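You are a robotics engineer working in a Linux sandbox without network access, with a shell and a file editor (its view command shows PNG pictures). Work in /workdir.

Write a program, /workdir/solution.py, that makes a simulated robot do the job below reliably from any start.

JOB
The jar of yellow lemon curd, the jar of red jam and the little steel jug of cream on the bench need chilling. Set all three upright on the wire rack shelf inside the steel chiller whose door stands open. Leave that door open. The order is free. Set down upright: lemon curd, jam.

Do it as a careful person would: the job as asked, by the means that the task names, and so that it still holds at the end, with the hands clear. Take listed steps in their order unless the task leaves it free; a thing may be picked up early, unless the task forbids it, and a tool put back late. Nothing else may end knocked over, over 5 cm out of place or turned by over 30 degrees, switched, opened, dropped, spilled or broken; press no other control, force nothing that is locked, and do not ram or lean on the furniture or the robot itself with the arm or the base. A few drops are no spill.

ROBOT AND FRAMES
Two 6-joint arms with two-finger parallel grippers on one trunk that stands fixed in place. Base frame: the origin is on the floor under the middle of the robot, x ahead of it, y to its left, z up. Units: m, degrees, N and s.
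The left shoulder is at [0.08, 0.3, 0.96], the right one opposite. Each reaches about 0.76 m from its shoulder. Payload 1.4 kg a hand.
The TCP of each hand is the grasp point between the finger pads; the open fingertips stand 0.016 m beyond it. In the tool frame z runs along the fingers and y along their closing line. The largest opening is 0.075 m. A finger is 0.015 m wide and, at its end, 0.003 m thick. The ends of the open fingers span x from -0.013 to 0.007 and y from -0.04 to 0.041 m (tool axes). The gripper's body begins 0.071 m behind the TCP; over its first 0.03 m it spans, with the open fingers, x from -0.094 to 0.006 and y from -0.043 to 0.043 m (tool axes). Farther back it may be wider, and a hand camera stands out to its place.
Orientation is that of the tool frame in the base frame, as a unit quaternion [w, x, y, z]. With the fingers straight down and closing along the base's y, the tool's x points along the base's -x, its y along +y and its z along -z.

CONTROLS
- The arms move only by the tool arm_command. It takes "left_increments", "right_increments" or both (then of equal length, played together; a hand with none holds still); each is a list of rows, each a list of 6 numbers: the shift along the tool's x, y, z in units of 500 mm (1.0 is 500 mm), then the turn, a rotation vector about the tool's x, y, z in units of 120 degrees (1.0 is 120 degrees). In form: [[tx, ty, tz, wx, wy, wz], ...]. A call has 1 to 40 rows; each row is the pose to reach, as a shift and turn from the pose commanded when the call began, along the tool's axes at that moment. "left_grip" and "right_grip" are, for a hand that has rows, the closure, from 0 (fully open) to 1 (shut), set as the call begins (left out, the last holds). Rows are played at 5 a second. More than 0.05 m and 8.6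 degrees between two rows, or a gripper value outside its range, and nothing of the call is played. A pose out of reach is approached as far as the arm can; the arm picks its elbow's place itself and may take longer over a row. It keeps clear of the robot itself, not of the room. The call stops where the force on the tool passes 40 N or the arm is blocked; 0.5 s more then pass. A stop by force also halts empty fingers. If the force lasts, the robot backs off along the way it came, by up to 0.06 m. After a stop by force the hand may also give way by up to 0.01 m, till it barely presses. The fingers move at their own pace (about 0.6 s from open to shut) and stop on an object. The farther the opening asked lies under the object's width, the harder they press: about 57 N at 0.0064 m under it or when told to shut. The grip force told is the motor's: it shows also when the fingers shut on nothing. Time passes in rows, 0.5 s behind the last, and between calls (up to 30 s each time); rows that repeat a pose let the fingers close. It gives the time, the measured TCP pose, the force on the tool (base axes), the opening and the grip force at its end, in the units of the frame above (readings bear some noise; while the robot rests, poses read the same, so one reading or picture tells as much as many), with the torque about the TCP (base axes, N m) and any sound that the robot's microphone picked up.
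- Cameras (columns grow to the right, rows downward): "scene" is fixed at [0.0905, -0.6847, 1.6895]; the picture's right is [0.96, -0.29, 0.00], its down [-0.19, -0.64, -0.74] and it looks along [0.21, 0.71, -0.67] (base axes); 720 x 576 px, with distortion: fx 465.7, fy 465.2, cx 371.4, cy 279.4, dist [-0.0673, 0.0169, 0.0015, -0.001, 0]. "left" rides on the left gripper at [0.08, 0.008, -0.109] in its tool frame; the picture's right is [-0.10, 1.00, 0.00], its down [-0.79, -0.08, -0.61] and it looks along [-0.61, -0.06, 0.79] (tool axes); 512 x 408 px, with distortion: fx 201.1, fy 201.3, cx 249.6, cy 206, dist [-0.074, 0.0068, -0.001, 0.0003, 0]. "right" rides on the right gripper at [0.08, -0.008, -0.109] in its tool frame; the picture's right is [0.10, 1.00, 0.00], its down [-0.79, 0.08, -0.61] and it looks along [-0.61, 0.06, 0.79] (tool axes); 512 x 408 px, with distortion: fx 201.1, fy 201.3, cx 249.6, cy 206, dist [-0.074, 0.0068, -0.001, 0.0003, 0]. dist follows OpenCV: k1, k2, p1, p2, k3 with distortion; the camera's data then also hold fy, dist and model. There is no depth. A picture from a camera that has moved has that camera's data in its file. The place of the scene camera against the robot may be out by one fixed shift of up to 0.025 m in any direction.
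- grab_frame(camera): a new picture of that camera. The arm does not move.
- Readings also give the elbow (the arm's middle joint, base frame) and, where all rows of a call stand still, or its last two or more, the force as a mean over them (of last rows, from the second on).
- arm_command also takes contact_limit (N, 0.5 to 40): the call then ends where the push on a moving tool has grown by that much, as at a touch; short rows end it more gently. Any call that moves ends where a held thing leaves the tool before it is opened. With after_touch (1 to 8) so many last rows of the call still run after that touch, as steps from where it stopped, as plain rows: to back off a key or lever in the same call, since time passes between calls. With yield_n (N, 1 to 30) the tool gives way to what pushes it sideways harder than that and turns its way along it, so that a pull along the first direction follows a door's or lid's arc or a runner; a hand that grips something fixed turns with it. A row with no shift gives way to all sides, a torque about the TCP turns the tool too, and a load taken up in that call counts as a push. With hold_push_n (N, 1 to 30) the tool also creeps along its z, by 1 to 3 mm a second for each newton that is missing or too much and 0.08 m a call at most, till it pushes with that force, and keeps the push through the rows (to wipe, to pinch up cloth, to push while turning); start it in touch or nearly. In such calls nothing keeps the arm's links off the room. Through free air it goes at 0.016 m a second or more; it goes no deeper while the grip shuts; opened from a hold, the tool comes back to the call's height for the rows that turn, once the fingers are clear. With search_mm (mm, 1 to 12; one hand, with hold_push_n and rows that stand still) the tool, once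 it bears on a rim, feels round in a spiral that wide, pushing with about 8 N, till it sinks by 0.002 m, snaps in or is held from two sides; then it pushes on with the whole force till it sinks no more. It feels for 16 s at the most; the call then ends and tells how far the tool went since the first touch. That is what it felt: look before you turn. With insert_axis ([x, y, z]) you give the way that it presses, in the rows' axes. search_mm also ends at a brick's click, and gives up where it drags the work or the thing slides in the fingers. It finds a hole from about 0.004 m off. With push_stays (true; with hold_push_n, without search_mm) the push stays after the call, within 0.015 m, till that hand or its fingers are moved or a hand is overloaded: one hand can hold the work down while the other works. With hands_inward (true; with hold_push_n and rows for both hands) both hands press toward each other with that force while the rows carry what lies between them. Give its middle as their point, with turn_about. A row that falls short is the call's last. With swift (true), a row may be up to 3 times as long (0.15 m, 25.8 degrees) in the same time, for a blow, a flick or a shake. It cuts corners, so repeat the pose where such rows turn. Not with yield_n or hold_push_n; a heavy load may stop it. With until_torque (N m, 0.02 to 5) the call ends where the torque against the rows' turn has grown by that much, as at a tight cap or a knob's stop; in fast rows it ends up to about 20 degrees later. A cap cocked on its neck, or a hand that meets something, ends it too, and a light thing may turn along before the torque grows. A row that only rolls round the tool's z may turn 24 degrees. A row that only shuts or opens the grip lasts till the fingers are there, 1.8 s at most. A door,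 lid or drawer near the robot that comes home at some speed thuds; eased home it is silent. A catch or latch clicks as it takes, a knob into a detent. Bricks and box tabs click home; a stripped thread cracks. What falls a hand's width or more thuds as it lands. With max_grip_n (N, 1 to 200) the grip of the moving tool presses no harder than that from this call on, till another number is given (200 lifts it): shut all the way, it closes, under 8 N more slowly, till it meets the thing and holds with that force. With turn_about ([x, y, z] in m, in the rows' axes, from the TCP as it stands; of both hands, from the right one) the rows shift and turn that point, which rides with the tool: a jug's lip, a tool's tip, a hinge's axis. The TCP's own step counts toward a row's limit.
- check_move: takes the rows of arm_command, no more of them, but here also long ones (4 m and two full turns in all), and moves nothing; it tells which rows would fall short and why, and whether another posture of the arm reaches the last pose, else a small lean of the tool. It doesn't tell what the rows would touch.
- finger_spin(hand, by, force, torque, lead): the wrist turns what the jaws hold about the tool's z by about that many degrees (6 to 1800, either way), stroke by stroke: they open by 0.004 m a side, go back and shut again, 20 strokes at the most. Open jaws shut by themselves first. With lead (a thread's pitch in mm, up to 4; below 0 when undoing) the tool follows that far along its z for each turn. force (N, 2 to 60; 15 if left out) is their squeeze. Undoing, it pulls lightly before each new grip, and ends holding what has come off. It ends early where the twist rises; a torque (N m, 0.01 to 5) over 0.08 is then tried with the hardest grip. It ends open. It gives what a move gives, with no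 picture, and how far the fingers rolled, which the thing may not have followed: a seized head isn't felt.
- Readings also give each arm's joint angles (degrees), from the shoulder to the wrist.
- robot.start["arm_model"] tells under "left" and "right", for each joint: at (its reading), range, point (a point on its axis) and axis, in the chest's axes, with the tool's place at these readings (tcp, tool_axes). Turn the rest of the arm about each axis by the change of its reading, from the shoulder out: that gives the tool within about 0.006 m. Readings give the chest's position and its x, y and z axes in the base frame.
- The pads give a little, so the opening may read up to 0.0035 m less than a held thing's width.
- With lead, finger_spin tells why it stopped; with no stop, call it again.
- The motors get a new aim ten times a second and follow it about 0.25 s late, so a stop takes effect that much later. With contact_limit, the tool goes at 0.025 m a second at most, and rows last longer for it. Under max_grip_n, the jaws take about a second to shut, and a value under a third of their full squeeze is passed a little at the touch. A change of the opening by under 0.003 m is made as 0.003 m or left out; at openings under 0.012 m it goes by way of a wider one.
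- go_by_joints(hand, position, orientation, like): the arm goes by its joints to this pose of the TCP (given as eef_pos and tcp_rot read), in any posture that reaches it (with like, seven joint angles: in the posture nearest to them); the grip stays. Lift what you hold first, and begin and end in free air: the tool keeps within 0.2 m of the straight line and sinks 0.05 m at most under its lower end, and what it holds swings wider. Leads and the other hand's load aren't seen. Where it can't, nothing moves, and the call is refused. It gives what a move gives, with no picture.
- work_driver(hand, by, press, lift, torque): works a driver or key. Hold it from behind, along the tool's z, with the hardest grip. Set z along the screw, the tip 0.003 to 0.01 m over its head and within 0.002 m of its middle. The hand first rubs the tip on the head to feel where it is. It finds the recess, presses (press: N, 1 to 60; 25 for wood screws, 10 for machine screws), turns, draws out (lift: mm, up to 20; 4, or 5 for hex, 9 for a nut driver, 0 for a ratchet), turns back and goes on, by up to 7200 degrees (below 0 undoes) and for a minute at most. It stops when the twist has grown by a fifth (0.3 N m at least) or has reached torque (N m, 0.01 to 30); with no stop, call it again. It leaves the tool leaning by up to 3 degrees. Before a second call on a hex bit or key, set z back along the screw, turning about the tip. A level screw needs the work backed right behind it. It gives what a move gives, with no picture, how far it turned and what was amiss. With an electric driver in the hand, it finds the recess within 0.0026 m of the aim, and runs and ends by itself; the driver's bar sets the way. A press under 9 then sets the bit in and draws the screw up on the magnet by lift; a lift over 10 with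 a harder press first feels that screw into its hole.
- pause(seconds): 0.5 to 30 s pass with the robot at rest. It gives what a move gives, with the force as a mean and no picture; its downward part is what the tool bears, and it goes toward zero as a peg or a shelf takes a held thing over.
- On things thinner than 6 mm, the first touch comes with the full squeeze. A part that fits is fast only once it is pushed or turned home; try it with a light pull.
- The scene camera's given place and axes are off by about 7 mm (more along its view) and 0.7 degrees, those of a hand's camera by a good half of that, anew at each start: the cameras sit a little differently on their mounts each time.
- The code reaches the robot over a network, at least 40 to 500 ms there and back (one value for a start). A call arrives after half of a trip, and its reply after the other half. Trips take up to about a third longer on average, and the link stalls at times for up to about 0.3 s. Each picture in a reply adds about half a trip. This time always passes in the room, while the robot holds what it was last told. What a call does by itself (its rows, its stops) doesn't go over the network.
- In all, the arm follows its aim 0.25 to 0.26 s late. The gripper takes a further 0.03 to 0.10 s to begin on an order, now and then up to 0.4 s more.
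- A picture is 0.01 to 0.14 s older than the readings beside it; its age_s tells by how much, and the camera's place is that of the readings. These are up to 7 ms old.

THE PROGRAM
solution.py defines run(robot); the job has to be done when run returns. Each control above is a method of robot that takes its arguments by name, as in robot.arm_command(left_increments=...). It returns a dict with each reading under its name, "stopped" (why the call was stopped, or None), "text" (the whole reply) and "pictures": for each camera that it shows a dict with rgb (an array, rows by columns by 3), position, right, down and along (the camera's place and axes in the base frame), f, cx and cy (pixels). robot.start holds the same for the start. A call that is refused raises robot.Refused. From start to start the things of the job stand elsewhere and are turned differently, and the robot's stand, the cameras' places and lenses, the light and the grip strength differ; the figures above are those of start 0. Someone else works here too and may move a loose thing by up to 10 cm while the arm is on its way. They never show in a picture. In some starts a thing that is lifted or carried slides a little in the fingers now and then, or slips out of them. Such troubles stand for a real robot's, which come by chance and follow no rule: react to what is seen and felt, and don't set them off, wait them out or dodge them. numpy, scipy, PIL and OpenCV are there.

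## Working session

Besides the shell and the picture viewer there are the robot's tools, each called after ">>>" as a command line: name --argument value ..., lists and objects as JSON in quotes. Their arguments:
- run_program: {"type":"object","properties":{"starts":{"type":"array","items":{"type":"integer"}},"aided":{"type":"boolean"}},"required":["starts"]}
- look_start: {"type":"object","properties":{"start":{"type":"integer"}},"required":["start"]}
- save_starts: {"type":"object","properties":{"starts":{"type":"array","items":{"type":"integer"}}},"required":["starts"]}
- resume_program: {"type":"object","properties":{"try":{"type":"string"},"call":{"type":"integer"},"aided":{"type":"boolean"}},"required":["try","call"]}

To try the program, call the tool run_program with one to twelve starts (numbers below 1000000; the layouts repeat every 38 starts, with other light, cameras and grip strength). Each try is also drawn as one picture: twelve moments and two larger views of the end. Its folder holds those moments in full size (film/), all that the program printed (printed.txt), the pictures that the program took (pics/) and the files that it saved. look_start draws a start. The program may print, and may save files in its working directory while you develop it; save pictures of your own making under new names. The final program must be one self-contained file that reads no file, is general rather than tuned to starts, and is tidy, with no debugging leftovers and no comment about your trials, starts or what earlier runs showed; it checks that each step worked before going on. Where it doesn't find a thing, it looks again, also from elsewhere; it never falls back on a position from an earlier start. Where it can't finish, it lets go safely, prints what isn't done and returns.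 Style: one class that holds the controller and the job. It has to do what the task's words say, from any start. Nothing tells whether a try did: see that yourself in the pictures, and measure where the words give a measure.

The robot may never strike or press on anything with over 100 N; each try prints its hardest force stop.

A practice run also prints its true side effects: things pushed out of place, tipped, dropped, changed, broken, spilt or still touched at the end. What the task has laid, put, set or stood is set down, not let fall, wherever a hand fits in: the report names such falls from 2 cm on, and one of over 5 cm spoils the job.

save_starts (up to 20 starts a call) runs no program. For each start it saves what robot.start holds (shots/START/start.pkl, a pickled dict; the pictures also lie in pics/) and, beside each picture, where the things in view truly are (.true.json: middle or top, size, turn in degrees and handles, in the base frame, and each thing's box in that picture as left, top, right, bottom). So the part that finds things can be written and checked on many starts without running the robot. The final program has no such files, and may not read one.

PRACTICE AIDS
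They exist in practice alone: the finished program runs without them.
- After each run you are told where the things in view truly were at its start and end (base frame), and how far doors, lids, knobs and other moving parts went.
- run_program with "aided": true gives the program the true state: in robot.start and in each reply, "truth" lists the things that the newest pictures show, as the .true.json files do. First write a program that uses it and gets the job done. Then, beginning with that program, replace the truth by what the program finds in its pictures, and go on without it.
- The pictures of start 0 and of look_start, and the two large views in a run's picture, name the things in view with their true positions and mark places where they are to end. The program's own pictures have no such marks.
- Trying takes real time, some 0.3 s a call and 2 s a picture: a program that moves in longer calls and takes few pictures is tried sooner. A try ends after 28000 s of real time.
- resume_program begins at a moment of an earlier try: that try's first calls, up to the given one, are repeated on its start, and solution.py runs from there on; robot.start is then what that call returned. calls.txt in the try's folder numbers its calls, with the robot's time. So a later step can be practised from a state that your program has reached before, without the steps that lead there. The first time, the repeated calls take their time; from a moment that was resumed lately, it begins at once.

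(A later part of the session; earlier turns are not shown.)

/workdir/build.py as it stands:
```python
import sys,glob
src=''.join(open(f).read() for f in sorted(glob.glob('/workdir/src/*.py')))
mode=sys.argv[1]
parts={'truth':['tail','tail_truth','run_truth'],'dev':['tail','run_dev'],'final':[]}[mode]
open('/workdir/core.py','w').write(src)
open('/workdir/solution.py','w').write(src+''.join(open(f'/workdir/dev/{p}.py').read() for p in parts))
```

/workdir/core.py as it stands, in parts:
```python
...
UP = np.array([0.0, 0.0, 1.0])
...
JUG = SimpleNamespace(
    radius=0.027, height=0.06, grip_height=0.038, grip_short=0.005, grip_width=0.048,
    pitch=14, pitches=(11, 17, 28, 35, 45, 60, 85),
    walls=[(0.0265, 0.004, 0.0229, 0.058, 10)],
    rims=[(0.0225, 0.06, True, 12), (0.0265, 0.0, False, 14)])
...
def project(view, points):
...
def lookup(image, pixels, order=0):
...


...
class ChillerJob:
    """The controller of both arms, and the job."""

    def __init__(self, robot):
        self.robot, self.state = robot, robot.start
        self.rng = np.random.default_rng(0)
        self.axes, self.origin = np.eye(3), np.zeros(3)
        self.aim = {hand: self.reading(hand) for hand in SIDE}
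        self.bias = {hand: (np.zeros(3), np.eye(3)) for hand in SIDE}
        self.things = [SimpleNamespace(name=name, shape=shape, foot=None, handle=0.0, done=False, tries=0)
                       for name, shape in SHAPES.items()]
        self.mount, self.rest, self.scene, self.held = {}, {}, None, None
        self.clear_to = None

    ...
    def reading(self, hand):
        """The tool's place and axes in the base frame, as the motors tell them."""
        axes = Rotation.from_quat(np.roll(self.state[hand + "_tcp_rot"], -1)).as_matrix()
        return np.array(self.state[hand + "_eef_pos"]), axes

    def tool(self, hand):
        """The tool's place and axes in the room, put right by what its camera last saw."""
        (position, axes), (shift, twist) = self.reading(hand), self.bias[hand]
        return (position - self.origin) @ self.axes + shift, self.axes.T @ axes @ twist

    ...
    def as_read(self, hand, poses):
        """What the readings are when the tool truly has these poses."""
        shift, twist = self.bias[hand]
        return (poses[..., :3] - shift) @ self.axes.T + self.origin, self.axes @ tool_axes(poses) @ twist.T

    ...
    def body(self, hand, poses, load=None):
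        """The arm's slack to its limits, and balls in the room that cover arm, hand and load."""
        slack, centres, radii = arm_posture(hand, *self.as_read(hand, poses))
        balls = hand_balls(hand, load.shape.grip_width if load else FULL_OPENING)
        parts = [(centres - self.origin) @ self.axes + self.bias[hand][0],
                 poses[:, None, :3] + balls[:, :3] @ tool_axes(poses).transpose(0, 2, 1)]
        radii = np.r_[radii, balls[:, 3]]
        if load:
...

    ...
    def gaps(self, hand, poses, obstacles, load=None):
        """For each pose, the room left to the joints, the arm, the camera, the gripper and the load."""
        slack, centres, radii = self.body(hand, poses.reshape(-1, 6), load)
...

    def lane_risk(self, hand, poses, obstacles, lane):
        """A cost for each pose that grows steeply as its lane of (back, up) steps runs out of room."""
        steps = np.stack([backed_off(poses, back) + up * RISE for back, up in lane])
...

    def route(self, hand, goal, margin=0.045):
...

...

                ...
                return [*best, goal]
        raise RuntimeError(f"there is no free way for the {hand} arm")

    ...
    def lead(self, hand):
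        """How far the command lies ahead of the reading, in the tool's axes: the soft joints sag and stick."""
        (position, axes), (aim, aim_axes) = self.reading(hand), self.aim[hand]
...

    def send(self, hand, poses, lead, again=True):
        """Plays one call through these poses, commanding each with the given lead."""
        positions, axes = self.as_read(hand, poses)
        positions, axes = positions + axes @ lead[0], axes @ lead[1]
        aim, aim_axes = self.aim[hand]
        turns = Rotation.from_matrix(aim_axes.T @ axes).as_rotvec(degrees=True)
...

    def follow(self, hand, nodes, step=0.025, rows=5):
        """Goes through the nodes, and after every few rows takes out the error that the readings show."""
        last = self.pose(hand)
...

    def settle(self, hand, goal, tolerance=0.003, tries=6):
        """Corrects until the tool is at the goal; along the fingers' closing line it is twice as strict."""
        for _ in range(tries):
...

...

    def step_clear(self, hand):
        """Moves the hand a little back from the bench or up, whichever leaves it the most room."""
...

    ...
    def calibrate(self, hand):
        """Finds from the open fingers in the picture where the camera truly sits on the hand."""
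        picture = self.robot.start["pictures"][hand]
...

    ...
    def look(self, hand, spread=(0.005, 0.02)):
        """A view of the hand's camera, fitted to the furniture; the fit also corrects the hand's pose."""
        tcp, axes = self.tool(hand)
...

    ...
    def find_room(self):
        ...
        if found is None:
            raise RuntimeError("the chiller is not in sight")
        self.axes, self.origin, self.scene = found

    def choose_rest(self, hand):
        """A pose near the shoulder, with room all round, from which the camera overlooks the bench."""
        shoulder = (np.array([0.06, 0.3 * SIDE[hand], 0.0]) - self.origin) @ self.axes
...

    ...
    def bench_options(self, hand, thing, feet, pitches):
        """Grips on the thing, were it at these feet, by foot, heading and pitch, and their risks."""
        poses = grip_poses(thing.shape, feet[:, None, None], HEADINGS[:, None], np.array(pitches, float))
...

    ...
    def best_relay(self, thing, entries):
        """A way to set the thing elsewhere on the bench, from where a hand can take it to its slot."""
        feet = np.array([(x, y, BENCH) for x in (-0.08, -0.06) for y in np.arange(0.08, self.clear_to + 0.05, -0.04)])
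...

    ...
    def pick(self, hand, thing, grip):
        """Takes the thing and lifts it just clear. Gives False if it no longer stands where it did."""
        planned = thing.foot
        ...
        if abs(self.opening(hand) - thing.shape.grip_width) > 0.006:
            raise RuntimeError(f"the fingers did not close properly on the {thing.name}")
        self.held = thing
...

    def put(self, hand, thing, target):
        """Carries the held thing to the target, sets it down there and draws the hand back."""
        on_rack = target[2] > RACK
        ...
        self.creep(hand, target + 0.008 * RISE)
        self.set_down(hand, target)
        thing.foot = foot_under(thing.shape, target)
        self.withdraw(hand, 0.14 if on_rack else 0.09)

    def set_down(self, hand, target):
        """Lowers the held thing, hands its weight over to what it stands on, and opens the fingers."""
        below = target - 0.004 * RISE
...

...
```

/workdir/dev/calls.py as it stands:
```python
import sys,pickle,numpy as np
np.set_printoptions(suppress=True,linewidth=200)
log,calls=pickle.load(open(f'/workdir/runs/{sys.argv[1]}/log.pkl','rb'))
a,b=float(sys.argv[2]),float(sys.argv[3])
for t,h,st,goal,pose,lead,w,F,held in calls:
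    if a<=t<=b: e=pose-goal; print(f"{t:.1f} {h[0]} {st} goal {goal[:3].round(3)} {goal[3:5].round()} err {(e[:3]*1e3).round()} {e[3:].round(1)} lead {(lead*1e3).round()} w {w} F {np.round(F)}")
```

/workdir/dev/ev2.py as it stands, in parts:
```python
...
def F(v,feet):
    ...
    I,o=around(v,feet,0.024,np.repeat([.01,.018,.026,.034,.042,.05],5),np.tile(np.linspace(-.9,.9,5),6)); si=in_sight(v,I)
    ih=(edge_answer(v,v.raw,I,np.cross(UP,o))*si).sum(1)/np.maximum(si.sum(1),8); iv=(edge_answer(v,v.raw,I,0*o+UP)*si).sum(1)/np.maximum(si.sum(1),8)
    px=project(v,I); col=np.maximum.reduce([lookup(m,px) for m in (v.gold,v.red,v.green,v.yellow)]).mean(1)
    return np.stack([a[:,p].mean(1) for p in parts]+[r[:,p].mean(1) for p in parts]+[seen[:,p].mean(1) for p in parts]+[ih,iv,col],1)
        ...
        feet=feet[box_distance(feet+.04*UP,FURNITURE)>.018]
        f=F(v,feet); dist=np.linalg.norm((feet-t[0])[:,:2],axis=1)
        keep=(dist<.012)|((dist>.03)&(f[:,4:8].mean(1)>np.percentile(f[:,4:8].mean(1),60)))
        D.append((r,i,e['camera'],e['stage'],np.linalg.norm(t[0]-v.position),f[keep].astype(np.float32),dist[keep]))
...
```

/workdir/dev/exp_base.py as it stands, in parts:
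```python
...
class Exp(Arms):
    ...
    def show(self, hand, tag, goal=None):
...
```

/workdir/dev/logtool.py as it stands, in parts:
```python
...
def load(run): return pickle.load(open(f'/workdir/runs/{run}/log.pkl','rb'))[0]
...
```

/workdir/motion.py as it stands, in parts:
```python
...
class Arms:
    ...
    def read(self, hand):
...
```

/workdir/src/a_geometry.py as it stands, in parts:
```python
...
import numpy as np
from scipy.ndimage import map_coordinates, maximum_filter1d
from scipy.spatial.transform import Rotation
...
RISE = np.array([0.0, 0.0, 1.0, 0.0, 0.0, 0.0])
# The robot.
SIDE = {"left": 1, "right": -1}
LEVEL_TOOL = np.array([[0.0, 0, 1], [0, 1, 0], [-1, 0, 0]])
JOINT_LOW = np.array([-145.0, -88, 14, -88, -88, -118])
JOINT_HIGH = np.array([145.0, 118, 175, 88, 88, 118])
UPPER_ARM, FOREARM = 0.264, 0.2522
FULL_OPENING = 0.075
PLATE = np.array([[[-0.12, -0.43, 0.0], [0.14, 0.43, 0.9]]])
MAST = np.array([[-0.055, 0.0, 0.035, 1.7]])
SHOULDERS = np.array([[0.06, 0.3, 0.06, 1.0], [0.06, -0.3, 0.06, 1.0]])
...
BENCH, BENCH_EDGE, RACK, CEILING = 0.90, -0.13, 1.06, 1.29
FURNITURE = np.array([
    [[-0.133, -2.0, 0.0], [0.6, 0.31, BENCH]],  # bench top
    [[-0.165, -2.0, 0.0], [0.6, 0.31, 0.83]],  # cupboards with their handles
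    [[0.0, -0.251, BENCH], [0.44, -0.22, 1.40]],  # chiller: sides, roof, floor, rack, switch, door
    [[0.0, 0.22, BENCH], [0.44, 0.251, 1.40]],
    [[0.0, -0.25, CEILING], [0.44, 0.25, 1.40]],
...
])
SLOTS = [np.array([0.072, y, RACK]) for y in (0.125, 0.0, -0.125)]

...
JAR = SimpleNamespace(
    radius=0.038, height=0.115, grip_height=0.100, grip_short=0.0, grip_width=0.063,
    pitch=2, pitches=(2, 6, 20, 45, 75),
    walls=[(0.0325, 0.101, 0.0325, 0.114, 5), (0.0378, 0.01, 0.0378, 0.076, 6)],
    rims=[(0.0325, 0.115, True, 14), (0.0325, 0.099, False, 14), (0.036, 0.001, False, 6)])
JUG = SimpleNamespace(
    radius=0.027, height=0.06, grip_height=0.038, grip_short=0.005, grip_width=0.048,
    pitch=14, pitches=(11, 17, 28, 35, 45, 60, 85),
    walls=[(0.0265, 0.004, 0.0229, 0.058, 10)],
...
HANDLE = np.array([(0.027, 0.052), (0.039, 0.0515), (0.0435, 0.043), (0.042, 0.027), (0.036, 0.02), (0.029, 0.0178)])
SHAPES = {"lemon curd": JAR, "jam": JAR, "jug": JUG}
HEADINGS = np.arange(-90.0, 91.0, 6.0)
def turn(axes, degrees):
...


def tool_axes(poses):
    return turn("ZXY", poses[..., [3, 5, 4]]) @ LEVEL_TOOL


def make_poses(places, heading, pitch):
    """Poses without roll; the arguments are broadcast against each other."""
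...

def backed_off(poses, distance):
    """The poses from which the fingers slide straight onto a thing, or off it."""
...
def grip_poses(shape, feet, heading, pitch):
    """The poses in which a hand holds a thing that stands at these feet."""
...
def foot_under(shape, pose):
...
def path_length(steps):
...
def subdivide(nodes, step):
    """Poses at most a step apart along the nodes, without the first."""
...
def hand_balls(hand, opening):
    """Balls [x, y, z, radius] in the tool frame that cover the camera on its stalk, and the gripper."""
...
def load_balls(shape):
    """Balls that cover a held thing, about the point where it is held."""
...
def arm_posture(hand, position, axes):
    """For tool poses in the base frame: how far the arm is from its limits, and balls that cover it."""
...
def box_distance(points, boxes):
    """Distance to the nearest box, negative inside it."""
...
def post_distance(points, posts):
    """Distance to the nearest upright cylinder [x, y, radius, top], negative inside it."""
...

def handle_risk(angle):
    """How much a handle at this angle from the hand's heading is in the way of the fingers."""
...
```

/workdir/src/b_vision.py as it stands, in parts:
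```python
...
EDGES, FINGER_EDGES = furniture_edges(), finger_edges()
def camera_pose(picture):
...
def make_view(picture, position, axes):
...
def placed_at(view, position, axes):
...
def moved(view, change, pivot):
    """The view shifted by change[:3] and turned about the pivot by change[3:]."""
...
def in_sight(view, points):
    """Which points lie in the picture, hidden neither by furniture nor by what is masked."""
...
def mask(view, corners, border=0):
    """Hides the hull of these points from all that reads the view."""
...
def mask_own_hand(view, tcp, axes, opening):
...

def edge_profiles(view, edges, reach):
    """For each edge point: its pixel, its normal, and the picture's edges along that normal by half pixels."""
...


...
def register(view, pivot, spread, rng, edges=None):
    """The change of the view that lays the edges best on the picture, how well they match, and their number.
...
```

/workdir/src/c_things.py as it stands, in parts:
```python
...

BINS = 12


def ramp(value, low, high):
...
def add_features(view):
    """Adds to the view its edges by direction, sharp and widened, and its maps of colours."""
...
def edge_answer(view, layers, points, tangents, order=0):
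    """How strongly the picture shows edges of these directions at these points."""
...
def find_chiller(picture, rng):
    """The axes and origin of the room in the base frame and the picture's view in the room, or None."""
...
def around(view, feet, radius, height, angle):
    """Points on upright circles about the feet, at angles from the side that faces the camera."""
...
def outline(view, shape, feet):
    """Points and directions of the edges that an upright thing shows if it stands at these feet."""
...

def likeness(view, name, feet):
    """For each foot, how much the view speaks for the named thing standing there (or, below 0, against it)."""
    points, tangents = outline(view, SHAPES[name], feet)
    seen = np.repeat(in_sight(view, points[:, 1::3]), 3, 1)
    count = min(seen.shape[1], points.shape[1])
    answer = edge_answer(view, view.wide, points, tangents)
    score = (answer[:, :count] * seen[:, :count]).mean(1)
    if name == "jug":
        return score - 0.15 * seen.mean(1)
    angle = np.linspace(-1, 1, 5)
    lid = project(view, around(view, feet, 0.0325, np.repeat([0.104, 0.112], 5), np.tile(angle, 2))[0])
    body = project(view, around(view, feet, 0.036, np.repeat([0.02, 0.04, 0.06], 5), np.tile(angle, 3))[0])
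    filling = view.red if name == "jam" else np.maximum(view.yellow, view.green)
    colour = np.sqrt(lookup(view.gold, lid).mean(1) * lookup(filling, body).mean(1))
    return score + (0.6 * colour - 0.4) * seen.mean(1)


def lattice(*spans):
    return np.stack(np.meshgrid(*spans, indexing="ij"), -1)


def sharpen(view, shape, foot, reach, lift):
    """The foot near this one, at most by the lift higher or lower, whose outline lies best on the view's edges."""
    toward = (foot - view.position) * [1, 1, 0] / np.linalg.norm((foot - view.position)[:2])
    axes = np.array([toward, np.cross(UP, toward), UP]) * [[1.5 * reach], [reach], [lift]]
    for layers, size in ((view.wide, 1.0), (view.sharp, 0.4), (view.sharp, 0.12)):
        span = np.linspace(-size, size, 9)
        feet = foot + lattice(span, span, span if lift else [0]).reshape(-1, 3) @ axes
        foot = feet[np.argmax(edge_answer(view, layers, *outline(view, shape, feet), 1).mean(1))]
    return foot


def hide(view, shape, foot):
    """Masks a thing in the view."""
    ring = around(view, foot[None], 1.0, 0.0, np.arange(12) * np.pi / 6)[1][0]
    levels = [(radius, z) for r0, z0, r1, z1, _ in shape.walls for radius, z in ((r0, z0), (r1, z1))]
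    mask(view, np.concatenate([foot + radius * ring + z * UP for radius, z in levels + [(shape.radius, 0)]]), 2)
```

```bash
cd /workdir/dev && cat > ev3.py <<'EOF'
import pickle,numpy as np
from scipy.optimize import minimize
np.set_printoptions(suppress=True,precision=2,linewidth=200)
D=pickle.load(open('/tmp/D.pkl','rb'))
def test(name,fn):
    for grp in ('scene','hand'):
        T=np.array([(s[d<.012].max(),s[d>.03].max()) for r,i,c,st,dd,f,d in D if (c=='scene')==(grp=='scene') for s in [fn(f)]])
        m=(T[:,0]-T[:,1])/np.median(T[:,0]-T[:,1])
        print(f'{name:28s}',grp,len(T),'wrong',(m<0).sum(),'margin pct',np.percentile(m,[5,10,25]),'true',np.percentile(T[:,0],[2,10,50]),'false',np.percentile(T[:,1],[50,90,98]))
a=lambda f:f[:,0:4]; r=lambda f:f[:,4:8]; s=lambda f:f[:,8:12]
w=np.array([10,10,18,14])/52
test('wide',lambda f:(a(f)-.15*s(f))@w)
test('wide-ih',lambda f:(a(f)-.1*s(f))@w-.3*f[:,12])
test('raw-ih',lambda f:(r(f)-.25*s(f))@w-.6*f[:,12])
sq=lambda x:np.sqrt(np.maximum(x,0)+.02)
test('sqrt wide',lambda f:(sq(a(f))-.14-.2*s(f))@w)
test('sqrt wide-ih',lambda f:(sq(a(f))-.14-.15*s(f))@w-.3*f[:,12])
def X(f): return np.c_[a(f)[:,:2].sum(1),a(f)[:,2:],r(f)[:,:2].sum(1),r(f)[:,2:],s(f)[:,:2].sum(1),s(f)[:,2:],f[:,12:],a(f)[:,:2].min(1)]
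for grp in ('scene','hand','all'):
    XS=[(X(f),d) for _,_,c,_,_,f,d in D if grp=='all' or (c=='scene')==(grp=='scene')]
    def loss(w):
        L=0;g=0
        for x,d in XS:
            z=x@w; p=np.exp(z-z.max()); t=p*(d<.012)+1e-30; L+=np.log(p.sum())-np.log(t.sum()); g=g+p@x/p.sum()-t@x/t.sum()
        return L+.003*w@w,g+.006*w
    o=minimize(loss,np.r_[5,10,10,np.zeros(10)],jac=True,method='L-BFGS-B'); print(grp,o.fun,'a(wall,top,bot) r s ih iv col minwall',o.x)
    test('fit',lambda f:X(f)@o.x)
EOF
python ev3.py
```

```text
wide                         scene 83 wrong 7 margin pct [-0.31  0.1   0.56] true [0.02 0.11 0.17] false [0.07 0.11 0.14]
wide                         hand 63 wrong 9 margin pct [-0.44 -0.25  0.31] true [0.02 0.05 0.15] false [0.06 0.1  0.17]
wide-ih                      scene 83 wrong 8 margin pct [-0.28  0.05  0.64] true [0.01 0.09 0.15] false [0.06 0.09 0.12]
wide-ih                      hand 63 wrong 5 margin pct [-0.25  0.08  0.57] true [0.02 0.07 0.17] false [0.05 0.12 0.18]
raw-ih                       scene 83 wrong 10 margin pct [-0.47 -0.15  0.54] true [0.04 0.19 0.28] false [0.15 0.23 0.27]
raw-ih                       hand 63 wrong 5 margin pct [-0.06  0.3   0.64] true [0.14 0.21 0.32] false [0.15 0.25 0.31]
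sqrt wide                    scene 83 wrong 4 margin pct [0.02 0.15 0.66] true [0.08 0.17 0.23] false [0.12 0.17 0.19]
sqrt wide                    hand 63 wrong 8 margin pct [-0.34 -0.18  0.45] true [0.08 0.13 0.21] false [0.11 0.16 0.2 ]
sqrt wide-ih                 scene 83 wrong 8 margin pct [-0.12  0.12  0.58] true [0.07 0.15 0.22] false [0.11 0.15 0.17]
sqrt wide-ih                 hand 63 wrong 4 margin pct [-0.2   0.15  0.52] true [0.08 0.13 0.24] false [0.1  0.16 0.21]
scene 4.269392858383042 a(wall,top,bot) r s ih iv col minwall [ 2.99 14.56 14.46  0.21  5.56  4.35  2.53  3.22 -3.73 -3.77 14.29  2.99 -0.39]
fit                          scene 83 wrong 0 margin pct [0.37 0.56 0.83] true [20.63 26.52 32.12] false [20.35 23.13 24.67]
fit                          hand 63 wrong 7 margin pct [-0.21 -0.01  0.51] true [17.76 20.33 27.84] false [20.27 23.76 25.36]
hand 5.042798522067663 a(wall,top,bot) r s ih iv col minwall [  6.26   7.17   8.84   2.31   9.63   7.69  -1.86  -2.92  -4.9  -11.29  15.87  -4.09   3.29]
fit                          scene 83 wrong 4 margin pct [0.12 0.35 0.71] true [ 6.28 15.88 20.12] false [ 8.96 12.74 14.8 ]
fit                          hand 63 wrong 1 margin pct [0.26 0.37 0.65] true [11.37 12.71 17.74] false [ 8.94 12.52 15.47]
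all 8.995064349283918 a(wall,top,bot) r s ih iv col minwall [  2.44  14.46  16.7    1.08   7.88   5.44  -0.2    1.36  -6.3  -11.08  20.7    1.98   3.15]
fit                          scene 83 wrong 0 margin pct [0.28 0.46 0.79] true [14.8  23.94 29.76] false [15.11 18.39 22.86]
fit                          hand 63 wrong 1 margin pct [0.21 0.33 0.64] true [15.92 18.04 25.63] false [15.39 20.09 22.64]
```

```bash
cd /workdir/dev && python - <<'EOF'
s=open('ev2.py').read()
s=s.replace("ih=(edge_answer(v,v.raw,I,np.cross(UP,o))*si).sum(1)/np.maximum(si.sum(1),8); iv=(edge_answer(v,v.raw,I,0*o+UP)*si).sum(1)/np.maximum(si.sum(1),8)","ih=(edge_answer(v,v.sharp,I,np.cross(UP,o))*si).mean(1); iv=(edge_answer(v,v.sharp,I,0*o+UP)*si).mean(1)")
s=s.replace("px=project(v,I); col=np.maximum.reduce([lookup(m,px) for m in (v.gold,v.red,v.green,v.yellow)]).mean(1)","col=si.mean(1)")
s=s.replace("        f=F(v,feet); dist","        q=edge_answer(v,v.wide,*outline(v,JUG,feet)).mean(1); feet=feet[(q>np.percentile(q,75))|(np.linalg.norm((feet-t[0])[:,:2],axis=1)<.012)]\n        f=F(v,feet); dist").replace("keep=(dist<.012)|((dist>.03)&(f[:,4:8].mean(1)>np.percentile(f[:,4:8].mean(1),60)))","keep=(dist<.012)|(dist>.03)")
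open('ev2.py','w').write(s)
EOF
time python ev2.py '0[01][06]*'; python - <<'EOF'
s=open('/workdir/dev/ev3.py').read()
s=s[:s.index("test('wide',")]+"""
def X(f): return np.c_[a(f)[:,:2].mean(1),a(f)[:,2:],s(f).mean(1),f[:,12:14]]
"""+s[s.index("for grp in ('scene','hand','all')"):].replace("np.zeros(10)","np.zeros(3)").replace("'a(wall,top,bot) r s ih iv col minwall'","'wall top bot seen ih iv'")+"""
for ww in ([.25,.4,.35,-.25,-.25,.5],[.3,.35,.35,-.25,-.3,.4],[.2,.4,.4,-.3,-.3,.6]): test(str(ww),lambda f:X(f)@ww)
print(np.median(np.concatenate([X(f)[d>.03] for *_,f,d in D]),0),np.median([X(f)[d<.012][np.argmax((X(f)@ww)[d<.012])] for *_,f,d in D],0))
"""
exec(s)
EOF
```

```text
146
scene 7.3912892489414155 wall top bot seen ih iv [ 6.66 24.92 17.86  0.54 -5.3  12.92]
fit                          scene 83 wrong 0 margin pct [0.27 0.45 0.8 ] true [11.35 16.21 22.26] false [11.72 13.76 15.1 ]
fit                          hand 63 wrong 9 margin pct [-0.41 -0.17  0.39] true [ 9.59 12.76 18.11] false [11.2  16.32 18.76]
hand 11.389315586852359 wall top bot seen ih iv [ 16.09  16.5   14.33  -6.83 -13.76  25.23]
fit                          scene 83 wrong 2 margin pct [0.33 0.39 0.67] true [ 5.84 12.08 16.78] false [ 5.85  8.88 10.34]
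fit                          hand 63 wrong 2 margin pct [0.22 0.28 0.62] true [ 7.14  8.82 13.77] false [ 6.04 10.69 12.34]
all 18.23329402555231 wall top bot seen ih iv [ 14.78  20.    16.33  -5.6  -16.03  22.95]
fit                          scene 83 wrong 1 margin pct [0.32 0.43 0.77] true [ 7.48 13.7  18.82] false [ 7.09  9.29 11.18]
fit                          hand 63 wrong 2 margin pct [0.12 0.32 0.59] true [ 8.01 10.16 15.8 ] false [ 6.81 12.54 13.51]
[0.25, 0.4, 0.35, -0.25, -0.25, 0.5] scene 83 wrong 3 margin pct [0.2  0.3  0.66] true [0.03 0.17 0.26] false [0.05 0.1  0.16]
[0.25, 0.4, 0.35, -0.25, -0.25, 0.5] hand 63 wrong 2 margin pct [0.03 0.36 0.63] true [0.08 0.12 0.21] false [0.05 0.14 0.16]
[0.3, 0.35, 0.35, -0.25, -0.3, 0.4] scene 83 wrong 4 margin pct [0.02 0.21 0.61] true [-0.01  0.12  0.21] false [0.03 0.07 0.14]
[0.3, 0.35, 0.35, -0.25, -0.3, 0.4] hand 63 wrong 3 margin pct [0.06 0.31 0.55] true [0.05 0.08 0.18] false [0.04 0.1  0.13]
[0.2, 0.4, 0.4, -0.3, -0.3, 0.6] scene 83 wrong 4 margin pct [0.1  0.28 0.6 ] true [0.01 0.14 0.25] false [0.04 0.1  0.15]
[0.2, 0.4, 0.4, -0.3, -0.3, 0.6] hand 63 wrong 4 margin pct [-0.04  0.25  0.54] true [0.08 0.1  0.2 ] false [0.04 0.14 0.17]
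[0.03 0.03 0.02 0.83 0.05 0.04] [0.18 0.41 0.28 1.   0.03 0.36]
real	1m59.277s
user	1m57.512s
sys	0m1.528s
```

```bash
cd /workdir && python dev/calls.py 016_start4 0 35; head -12 runs/016_start4/printed.txt | cut -c1-250
```

```text
4.4 l work goal [-0.187  0.104  1.033] [ 1. 90.] err [ 2. -0. -0.] [ 0.2 -0.2 -0. ] lead [0. 0. 0.] w 0.0749 F [ 3. -1.  2.]
5.5 l work goal [-0.226  0.104  1.033] [ 1. 90.] err [28. -0. -2.] [ 0.2 -0.2 -0. ] lead [ 2.  0. -0.] w 0.0749 F [ 2. -1.  2.]
7.7 l work goal [-0.225  0.101  0.99 ] [-7. 73.] err [-1.  4. -8.] [-0.2  0.2  0.5] lead [30.  1. -2.] w 0.0749 F [ 2. -1.  2.]
9.3 l work goal [-0.229  0.082  1.03 ] [-16.  56.] err [  1.   5. -11.] [ 0.4 -0.2 -0.1] lead [ 27.  -3. -10.] w 0.0749 F [-1. -0. -2.]
10.8 l work goal [-0.225  0.064  1.081] [-23.  43.] err [ 0.  4. -7.] [-0.   0.6  0.3] lead [ 20.  -8. -18.] w 0.0749 F [-0.  1. -2.]
12.3 l work goal [-0.21   0.046  1.08 ] [-33.  38.] err [-2.  5.  1.] [-0.1 -0.5 -0.1] lead [ 14. -11. -22.] w 0.0749 F [-0. -1.  2.]
13.4 r work goal [-0.195 -0.657  1.034] [ 0. 90.] err [0. 0. 0.] [0. 0. 0.] lead [0. 0. 0.] w 0.0749 F [-0.  0. -0.]
15.4 r work goal [-0.239 -0.628  0.971] [ 0. 73.] err [0. 0. 1.] [-0.2  0.4 -0.3] lead [-0.  0.  0.] w 0.0749 F [ 2. -2.  3.]
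17.1 r work goal [-0.235 -0.572  0.997] [10. 60.] err [-2. -1. -3.] [ 0.  -0.1  0.4] lead [ 0. -0.  1.] w 0.0749 F [-0. -0. -2.]
18.8 r work goal [-0.216 -0.507  1.054] [22. 48.] err [-0.  1. -0.] [0.3 0.4 0.4] lead [-3.  0. -2.] w 0.0749 F [-2. -1. -2.]
20.3 r work goal [-0.199 -0.461  1.08 ] [25. 38.] err [-0.  0.  5.] [ 0.3 -0.9 -0.6] lead [-3. -1. -2.] w 0.0749 F [-1. -3.  2.]
24.9 l pick goal [-0.117  0.053  1.109] [-30.  40.] err [-1. -1. -2.] [-0.4  0.4 -0.2] lead [ 11. -14. -18.] w 0.0749 F [-2.  0. -2.]
26.6 l pick goal [-0.048  0.027  1.126] [-25.  42.] err [ 3. -3.  5.] [-0.6 -0.4  0.3] lead [ 10. -12. -19.] w 0.0749 F [ 0. -0.  1.]
28.2 l pick goal [-0.054 -0.073  1.129] [-17.  38.] err [-2. -2. -5.] [0.1 0.4 0. ] lead [ 16. -11. -19.] w 0.0749 F [-2.  2. -3.]
29.9 l pick goal [-0.06  -0.173  1.133] [-8. 34.] err [ 4. -5.  2.] [-0.  -0.8 -0.7] lead [ 12.  -9. -20.] w 0.0749 F [-1.  4. -4.]
31.6 l pick goal [-0.094 -0.223  1.097] [-6. 23.] err [ 2. -4. -8.] [0.4 0.7 0.2] lead [ 16.  -4. -23.] w 0.0749 F [ 1. -4.  2.]
33.2 l pick goal [-0.155 -0.223  1.021] [-12.   6.] err [ 1.  4. -5.] [-0.1 -0.5 -0.6] lead [ 10.  -0. -28.] w 0.0749 F [ 0. -0.  1.]
34.3 l pick goal [-0.155 -0.223  1.021] [-12.   6.] err [-1.  3. -4.] [-0.1 -0.1  0.3] lead [  5.  -5. -29.] w 0.0749 F [ 0.  4. -1.]
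PLAN t=20 jam left risk 0.10 grip [ -0.067  -0.242   1.006 -12.      6.   ] -> [  0.072   0.      1.167 -15.      2.   ]
 look pick left True [ -0.   0. -10.]
  TEXT 72.5 stopped in row 4 (left hand): the held thing left the tool; the commanded pose is now the measured one [ -0.088  -0.062   1.297 -71.794   1.702   5.951] ['stopped in row 4 (left hand): the held thing left the tool; the commanded pose is n
FAILED the jam slipped out of the fingers 72.5  0.2]
right_wrist_torque: [0.03, 0.01, 0.05]
right_gripper_width: 0.0749
right_grip_force: 0.0
right_joint angles: [-5.2, -50.7, 0.0, 120.4, 61.5, 66.9, -19.5]
right_elbow: [-0.1241, -0.2831, 1.127]
left joints allow a turn about the tool's z of: [110.0, -130.0]
chest position: [0.0002, -0.0, 0.9602]
chest axes: [[1.0, 0.0, -0.0001], [0.0, 1.0, 0.0001], [0.0001, -0.0001, 1.0]]
```

```bash
cd /workdir && head -5 runs/016_start4/calls.txt; cat > solution.py <<'EOF'
def run(robot):
    r = robot.arm_command(left_increments=[[0.04,0,0,0,0,0],[0.08,0,0,0,0,0],[0.1,0,0,0,0,0]])
    print(r['text']); print({k: v for k, v in r.items() if k not in ('text',) and 'left' not in k and 'right' not in k})
EOF
```

```text
1 4.4 s arm_command
2 5.5 s arm_command
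3 7.7 s arm_command
4 9.3 s arm_command
5 10.8 s arm_command
```

>>> resume_program --try "016_start4" --call 1

```text
start 4: the program ran to its end; ended at 5 s after 1 calls; force stops 0; side effects: none; picture: runs/021_start4/film.png
truly, at the start (base frame, m): little milk jug middle [0.352, 0.096, 0.93], turned -178.0 degrees; lemon curd jar middle [0.365, 0.223, 0.957], turned 59.0 degrees; strawberry jam jar middle [0.363, -0.052, 0.957], turned -164.0 degrees; blast chiller door middle [0.146, 0.419, 1.105], turned to 90.0 degrees (shut 0.0, open 100.0); dough prover door middle [0.448, -0.401, 1.106], turned to 0.0 degrees (shut 0.0, open 100.0); right dough roll middle [0.35, -0.268, 0.92], turned 90.0 degrees; small dough roll tray middle [0.35, -0.218, 0.906], turned -90.0 degrees; prover water dish middle [0.54, -0.49, 0.968], turned 90.0 degrees; water jug middle [0.386, -0.747, 0.965], turned -130.0 degrees; left dough roll middle [0.35, -0.168, 0.92], turned 90.0 degrees; spare lids drawer middle [0.474, 0.18, 0.711], slid to 0.0 (shut 0.0, open 0.42); blast chiller switch middle [0.425, 0.02, 1.346], turned to 0.0 degrees (shut 0.0, open 24.0)
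truly, at the end (base frame, m): little milk jug middle [0.352, 0.096, 0.93], turned -178.0 degrees; lemon curd jar middle [0.365, 0.223, 0.957], turned 59.0 degrees; strawberry jam jar middle [0.363, -0.052, 0.957], turned -164.0 degrees; blast chiller door middle [0.146, 0.419, 1.105], turned to 90.0 degrees (shut 0.0, open 100.0); dough prover door middle [0.448, -0.401, 1.106], turned to 0.0 degrees (shut 0.0, open 100.0); right dough roll middle [0.35, -0.268, 0.92], turned 90.0 degrees; small dough roll tray middle [0.35, -0.218, 0.906], turned -90.0 degrees; prover water dish middle [0.54, -0.49, 0.968], turned 90.0 degrees; water jug middle [0.386, -0.747, 0.965], turned -130.0 degrees; left dough roll middle [0.35, -0.168, 0.92], turned 90.0 degrees; spare lids drawer middle [0.474, 0.18, 0.711], slid to 0.0 (shut 0.0, open 0.42)
truly, parts that move: blast chiller door turns from 0 (shut) to 100 (open) degrees: 90 at the start, 90 to 90 on the way, 90 at the end; dough prover door turns from 0 (shut) to 100 (open) degrees: 0 at the start, 0 to 0 on the way, 0 at the end; spare lids drawer slides from 0 (shut) to 420 (open) mm: 0 at the start, 0 to 0 on the way, 0 at the end; blast chiller switch turns from 0 (shut) to 24 (open) degrees: 0 at the start, 0 to 0 on the way, 0 at the end
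time_s: 5.3
left_eef_pos: [0.2476, 0.3004, 1.0318]
left_tcp_rot: [0.003, -0.002, 1.0, -0.004]
left_contact_force: [1.7, -1.5, 2.0]
left_wrist_torque: [0.01, 0.0, 0.01]
left_gripper_width: 0.0749
left_grip_force: 0.0
left_joint angles: [-0.5, -8.1, 0.0, 100.2, 87.5, 89.5, -0.3]
left_elbow: [0.0428, 0.3001, 1.2209]
left hand out of reach, approached as far as the arm can: row 1 (row 1: joint 4 at its end (1 is at the shoulder); short by 0.01 m and 0.0 degrees)
right_eef_pos: [0.2376, -0.4605, 1.0337]
right_tcp_rot: [0.003, 0.003, 1.0, 0.003]
right_contact_force: [0.5, -0.1, -0.8]
right_wrist_torque: [0.01, -0.01, -0.04]
right_gripper_width: 0.0749
right_grip_force: 0.1
right_joint angles: [-36.2, 1.4, 0.0, 90.8, 87.7, 89.5, -35.8]
right_elbow: [0.081, -0.3159, 1.2239]
left joints allow a turn about the tool's z of: [40.0, -40.0]
chest position: [0.0001, 0.0001, 0.9602]
chest axes: [[1.0, 0.0, 0.0], [0.0, 1.0, 0.0], [0.0, 0.0, 1.0]]
{'stopped': None, 'time_s': 5.3, 'chest position': [0.0001, 0.0001, 0.9602], 'chest axes': [[1.0, 0.0, 0.0], [0.0, 1.0, 0.0], [0.0, 0.0, 1.0]], 'pictures': {}}
```

```bash
cd /workdir && cp -r src /tmp/src_v1 && python - <<'EOF'
s=open('src/c_things.py').read()
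s=s[:s.index("def likeness(")]+'''def likeness(view, name, feet):
    """For each foot, how much the view speaks for the named thing standing there (or, below 0, against it)."""
    shape = SHAPES[name]
    points, tangents = outline(view, shape, feet)
    seen = np.repeat(in_sight(view, points[:, ::2]), 2, 1)
    score = (edge_answer(view, view.wide, points, tangents) * seen).mean(1)
    height, angle = lattice(np.linspace(0.01, 0.055, 5), np.linspace(-0.9, 0.9, 5)).reshape(-1, 2).T
    body, outward = around(view, feet, shape.radius - 0.003, height, angle)
    if shape is JUG:  # bright steel shows upright streaks, and nothing across them
        upright = edge_answer(view, view.sharp, body, UP).mean(1)
        across = edge_answer(view, view.sharp, body, np.cross(UP, outward)).mean(1)
        return score + (0.45 * upright - 0.3 * across - 0.22) * seen.mean(1)
    lid = around(view, feet, 0.0325, 0.103 + height / 6, angle)[0]
    filling = view.red if name == "jam" else np.maximum(view.yellow, view.green)
    colour = np.sqrt(lookup(view.gold, project(view, lid)).mean(1) * lookup(filling, project(view, body)).mean(1))
    return score + (0.6 * colour - 0.36) * seen.mean(1)


def search(views, name, level, low, high):
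    """The feet on this level, between two values of y, where the thing has room, and what the views say of each."""
    depths = np.arange(-0.12, 0.1, 0.003) if level == BENCH else np.arange(0.025, 0.2, 0.003)
    feet = lattice(depths, np.arange(low, high, 0.003), [level])[:, :, 0]
    roomy = box_distance(feet + 0.045 * UP, FURNITURE) > SHAPES[name].radius - 0.01
    total = 0
    for view in views:
        score = np.full(roomy.shape, -1.0)
        score[roomy] = likeness(view, name, feet[roomy])
        total = total + 0.4 * score + 0.6 * maximum_filter(score, 5)
    return feet[roomy], total[roomy]


def sharpen(view, shape, foot, reach, lowest=0.0):
    """The foot near this one whose outline, from the lowest height on, lies best on the view's edges."""
    toward = (foot - view.position) * [1, 1, 0] / np.linalg.norm((foot - view.position)[:2])
    axes = np.array([toward, np.cross(UP, toward), UP]) * np.reshape(reach, (3, 1))
    best = np.zeros(3)
    for layers, size in ((view.wide, 1.0), (view.sharp, 0.35), (view.sharp, 0.1)):
        steps = best + lattice(*[np.linspace(-size, size, 11)] * 3).reshape(-1, 3)
        points, tangents = outline(view, shape, foot + steps @ axes)
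        middle = points[len(points) // 2]
        used = in_sight(view, middle) & (middle[:, 2] > foot[2] + best @ axes[:, 2] + lowest - 1e-3)
        score = edge_answer(view, layers, points[:, used], tangents[:, used], 1).sum(1) / max(used.sum(), 25)
        best = steps[np.argmax(score - 0.03 * (steps ** 2).sum(1))]
    return foot + best @ axes


def handle_votes(view, foot):
    """For each of HANDLE_TURNS, how much the view speaks for the jug's handle pointing that way."""
    outward = turn("z", HANDLE_TURNS[:, None])[:, None, :, 0]
    bends = foot + HANDLE[:, :1] * outward + HANDLE[:, 1:] * UP
    tangents = np.repeat(np.diff(bends, axis=1), 2, 1)
    points = np.repeat(bends[:, :-1], 2, 1) + np.tile([[0.25], [0.75]], (len(HANDLE) - 1, 1)) * tangents
    to_camera = (view.position - points) / np.linalg.norm(view.position - points, axis=-1, keepdims=True)
    sight = points + np.arange(0, 0.08, 0.008)[:, None, None, None] * to_camera
    behind = post_distance(sight, [(*foot[:2], 0.025, foot[2] + JUG.height)]).min(0) < 0
    answer = edge_answer(view, view.wide, points, tangents * 100) - 0.1
    return (answer * (in_sight(view, points) & ~behind)).mean(1)


def hide(view, shape, foot):
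    """Masks a thing in the view."""
    ring = around(view, foot[None], 1.0, 0.0, np.arange(12) * np.pi / 6)[1][0]
    levels = [(radius, z) for r0, z0, r1, z1, _ in shape.walls for radius, z in ((r0, z0), (r1, z1))]
    mask(view, np.concatenate([foot + radius * ring + z * UP for radius, z in levels + [(shape.radius, 0)]]), 1)
'''
s=s.replace("BINS = 12\n","BINS = 12\nHANDLE_TURNS = np.arange(0.0, 360.0, 6.0)\n")
open('src/c_things.py','w').write(s)

s=open('src/a_geometry.py').read()
s=s.replace("map_coordinates, maximum_filter1d","map_coordinates, maximum_filter, maximum_filter1d")
s=s.replace('''def tool_axes(poses):''','''def lattice(*spans):
    return np.stack(np.meshgrid(*spans, indexing="ij"), -1)


def tool_axes(poses):''')
s=s.replace("FULL_OPENING = 0.075\n","FULL_OPENING = 0.075\nWRIST_EASE = np.array([0.0034, 0.0, 0.0]), Rotation.from_euler(\"y\", 0.8, degrees=True).as_matrix()\n")
open('src/a_geometry.py','w').write(s)

s=open('src/b_vision.py').read()
s=s.replace('''def edge_profiles(''','''def mask_balls(view, centres, radii):
    depths = (centres - view.position) @ view.axes[:, 2]
    for pixel, radius, depth in zip(project(view, centres), radii, depths):
        if depth > radius and np.abs(pixel).max() < 2000:
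            cv2.circle(view.free, pixel.round().astype(int).tolist(), int(view.focal[0] * radius / depth) + 2, 0, -1)


def edge_profiles(''')
open('src/b_vision.py','w').write(s)
EOF
cat > src/d_job.py <<'EOF'


class Trouble(Exception):
    """A step has not worked."""


class ChillerJob:
    """The controller of both arms, and the job."""

    def __init__(self, robot):
        self.robot, self.state = robot, robot.start
        self.rng = np.random.default_rng(0)
        self.axes, self.origin = np.eye(3), np.zeros(3)
        self.aim = {hand: self.reading(hand) for hand in SIDE}
        self.eased = {hand: False for hand in SIDE}
        self.bias = {hand: (np.zeros(3), np.eye(3)) for hand in SIDE}
        self.things = [SimpleNamespace(name=name, shape=shape, foot=None, handle=0.0, votes=0.0, done=False, tries=0)
                       for name, shape in SHAPES.items()]
        self.mount, self.rest = {}, {}
        self.scene = self.clear_to = self.busy = self.held = None

    # Where the hands are.

    def reading(self, hand):
        """The tool's place and axes in the base frame, as the motors tell them."""
        axes = Rotation.from_quat(np.roll(self.state[hand + "_tcp_rot"], -1)).as_matrix()
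        return np.array(self.state[hand + "_eef_pos"]), axes

    def tool(self, hand):
        """The tool's place and axes in the room, put right by what its camera last saw."""
        (position, axes), (shift, twist) = self.reading(hand), self.bias[hand]
        return (position - self.origin) @ self.axes + shift, self.axes.T @ axes @ twist

    def pose(self, hand):
        position, axes = self.tool(hand)
        return np.r_[position, Rotation.from_matrix(axes @ LEVEL_TOOL.T).as_euler("ZXY", degrees=True)[[0, 2, 1]]]

    def as_read(self, hand, poses):
        """What the readings are when the tool truly has these poses."""
        shift, twist = self.bias[hand]
        return (poses[..., :3] - shift) @ self.axes.T + self.origin, self.axes @ tool_axes(poses) @ twist.T

    def opening(self, hand):
        return self.state[hand + "_gripper_width"]

    # Room to move.

    def body(self, hand, poses, load=None):
        """The arm's slack to its limits, and balls in the room that cover arm, hand and load."""
        slack, centres, radii = arm_posture(hand, *self.as_read(hand, poses))
        balls = hand_balls(hand, load.shape.grip_width if load else FULL_OPENING)
        parts = [(centres - self.origin) @ self.axes + self.bias[hand][0],
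                 poses[:, None, :3] + balls[:, :3] @ tool_axes(poses).transpose(0, 2, 1)]
        radii = np.r_[radii, balls[:, 3]]
        if load:
            balls = load_balls(load.shape)
            parts.append(poses[:, None, :3] + balls[:, :3])
            radii = np.r_[radii, balls[:, 3]]
        return slack, np.concatenate(parts, 1), radii

    def obstacles(self, without=None, wary=False):
        """Boxes and posts to keep off. The bench counts as laden where it isn't known to be clear, or all over."""
        laden = [[[BENCH_EDGE, -2.0, BENCH], [0.0, 0.2, 1.02]]] if wary or self.clear_to is None else []
        if self.clear_to is not None:
            laden += [[[BENCH_EDGE, -2.0, BENCH], [0.0, self.clear_to, 0.937]],
                      [[BENCH_EDGE, -2.0, BENCH], [0.1, self.clear_to - 0.25, 1.04]]]
        posts = [(*thing.foot[:2], 0.042, thing.foot[2] + thing.shape.height)
                 for thing in self.things if thing.foot is not None and thing is not without]
        return np.concatenate([FURNITURE, laden]), posts

    def gaps(self, hand, poses, obstacles, load=None):
        """For each pose, the room left to the joints, the arm, the camera, the gripper and the load."""
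        slack, centres, radii = self.body(hand, poses.reshape(-1, 6), load)
        in_base = centres @ self.axes.T + self.origin
        gap = np.minimum(box_distance(centres, obstacles[0]), post_distance(centres, obstacles[1]))
        gap = np.minimum(gap, post_distance(in_base, MAST))
        gap[:, 3:] = np.minimum(gap[:, 3:], box_distance(in_base[:, 3:], PLATE))
        gap[:, 8:] = np.minimum(gap[:, 8:], post_distance(in_base[:, 8:], SHOULDERS))
        _, theirs, sizes = self.body(OTHER[hand], self.pose(OTHER[hand])[None])
        for centre, size in zip(theirs[0, ::3], sizes[::3]):
            gap[:, ::2] = np.minimum(gap[:, ::2], np.linalg.norm(centres[:, ::2] - centre, axis=-1) - size - 0.03)
        parts = np.minimum.reduceat(gap - radii, [0, 12, 16, 44] if load else [0, 12, 16], axis=1)
        return np.c_[slack, parts].reshape(*poses.shape[:-1], -1)

    def lane_risk(self, hand, poses, obstacles, lane):
        """A cost for each pose that grows steeply as its lane of (back, up) steps runs out of room."""
        steps = np.stack([backed_off(poses, back) + up * RISE for back, up in lane])
        return (np.maximum(1 - self.gaps(hand, steps, obstacles).min(0) / 0.035, 0) ** 4).sum(-1)

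    def route(self, hand, goal, wary=False):
        """Poses that lead to the goal with room to spare. A load stays upright, low and over the bench."""
        start, obstacles = self.pose(hand), self.obstacles(self.held, wary)
        low, high = np.minimum(start, goal), np.maximum(start, goal)
        if self.held:
            margin, freedom = 0.03, np.array([0.3, 1, 1, 300, 0, 0])
            low, high = low - [0.02, 0.05, 0, 20, 0, 0], np.maximum(high + [0.02, 0.05, 0, 20, 0, 0], low + 0.15 * RISE)
        else:
            margin, freedom, low, high = 0.045, np.array([1, 1, 1, 300, 300, 0]), -np.inf, np.inf

        def judge(vias, count):
            ends = [np.broadcast_to(end, (len(vias), 1, 6)) for end in (start, goal)]
            nodes = np.concatenate([ends[0], vias, ends[1]], 1)
            share = ((np.arange(count) + 0.5) / count)[:, None]
            poses = nodes[:, :-1, None] * (1 - share) + nodes[:, 1:, None] * share
            gaps = self.gaps(hand, poses, obstacles, self.held)
            short = tightness(gaps, margin)
            cost = (path_length(np.diff(nodes, axis=1)) * (1 + 30 * short.mean(-1))).sum(1) + short.max((1, 2))
            return cost, gaps.min((1, 2, 3))

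        least = min(0.008, self.gaps(hand, np.array([start, goal]), obstacles, self.held).min() - 0.004)
        for reach in (0.1, 0.15, 0.2, 0.25):
            best = np.linspace(start, goal, 4)[1:3]
            if judge(best[None], 14)[1][0] < margin:
                for spread in reach * np.array([1, 1, 0.7, 0.7, 0.4, 0.3, 0.2, 0.1]):
                    vias = best + spread * freedom * self.rng.normal(size=(50, 2, 6)) * self.rng.random((50, 2, 1))
                    vias = np.r_[best[None], np.clip(vias, low, high)]
                    best = vias[np.argmin(judge(vias, 8)[0])]
            if judge(best[None], 25)[1][0] > least:
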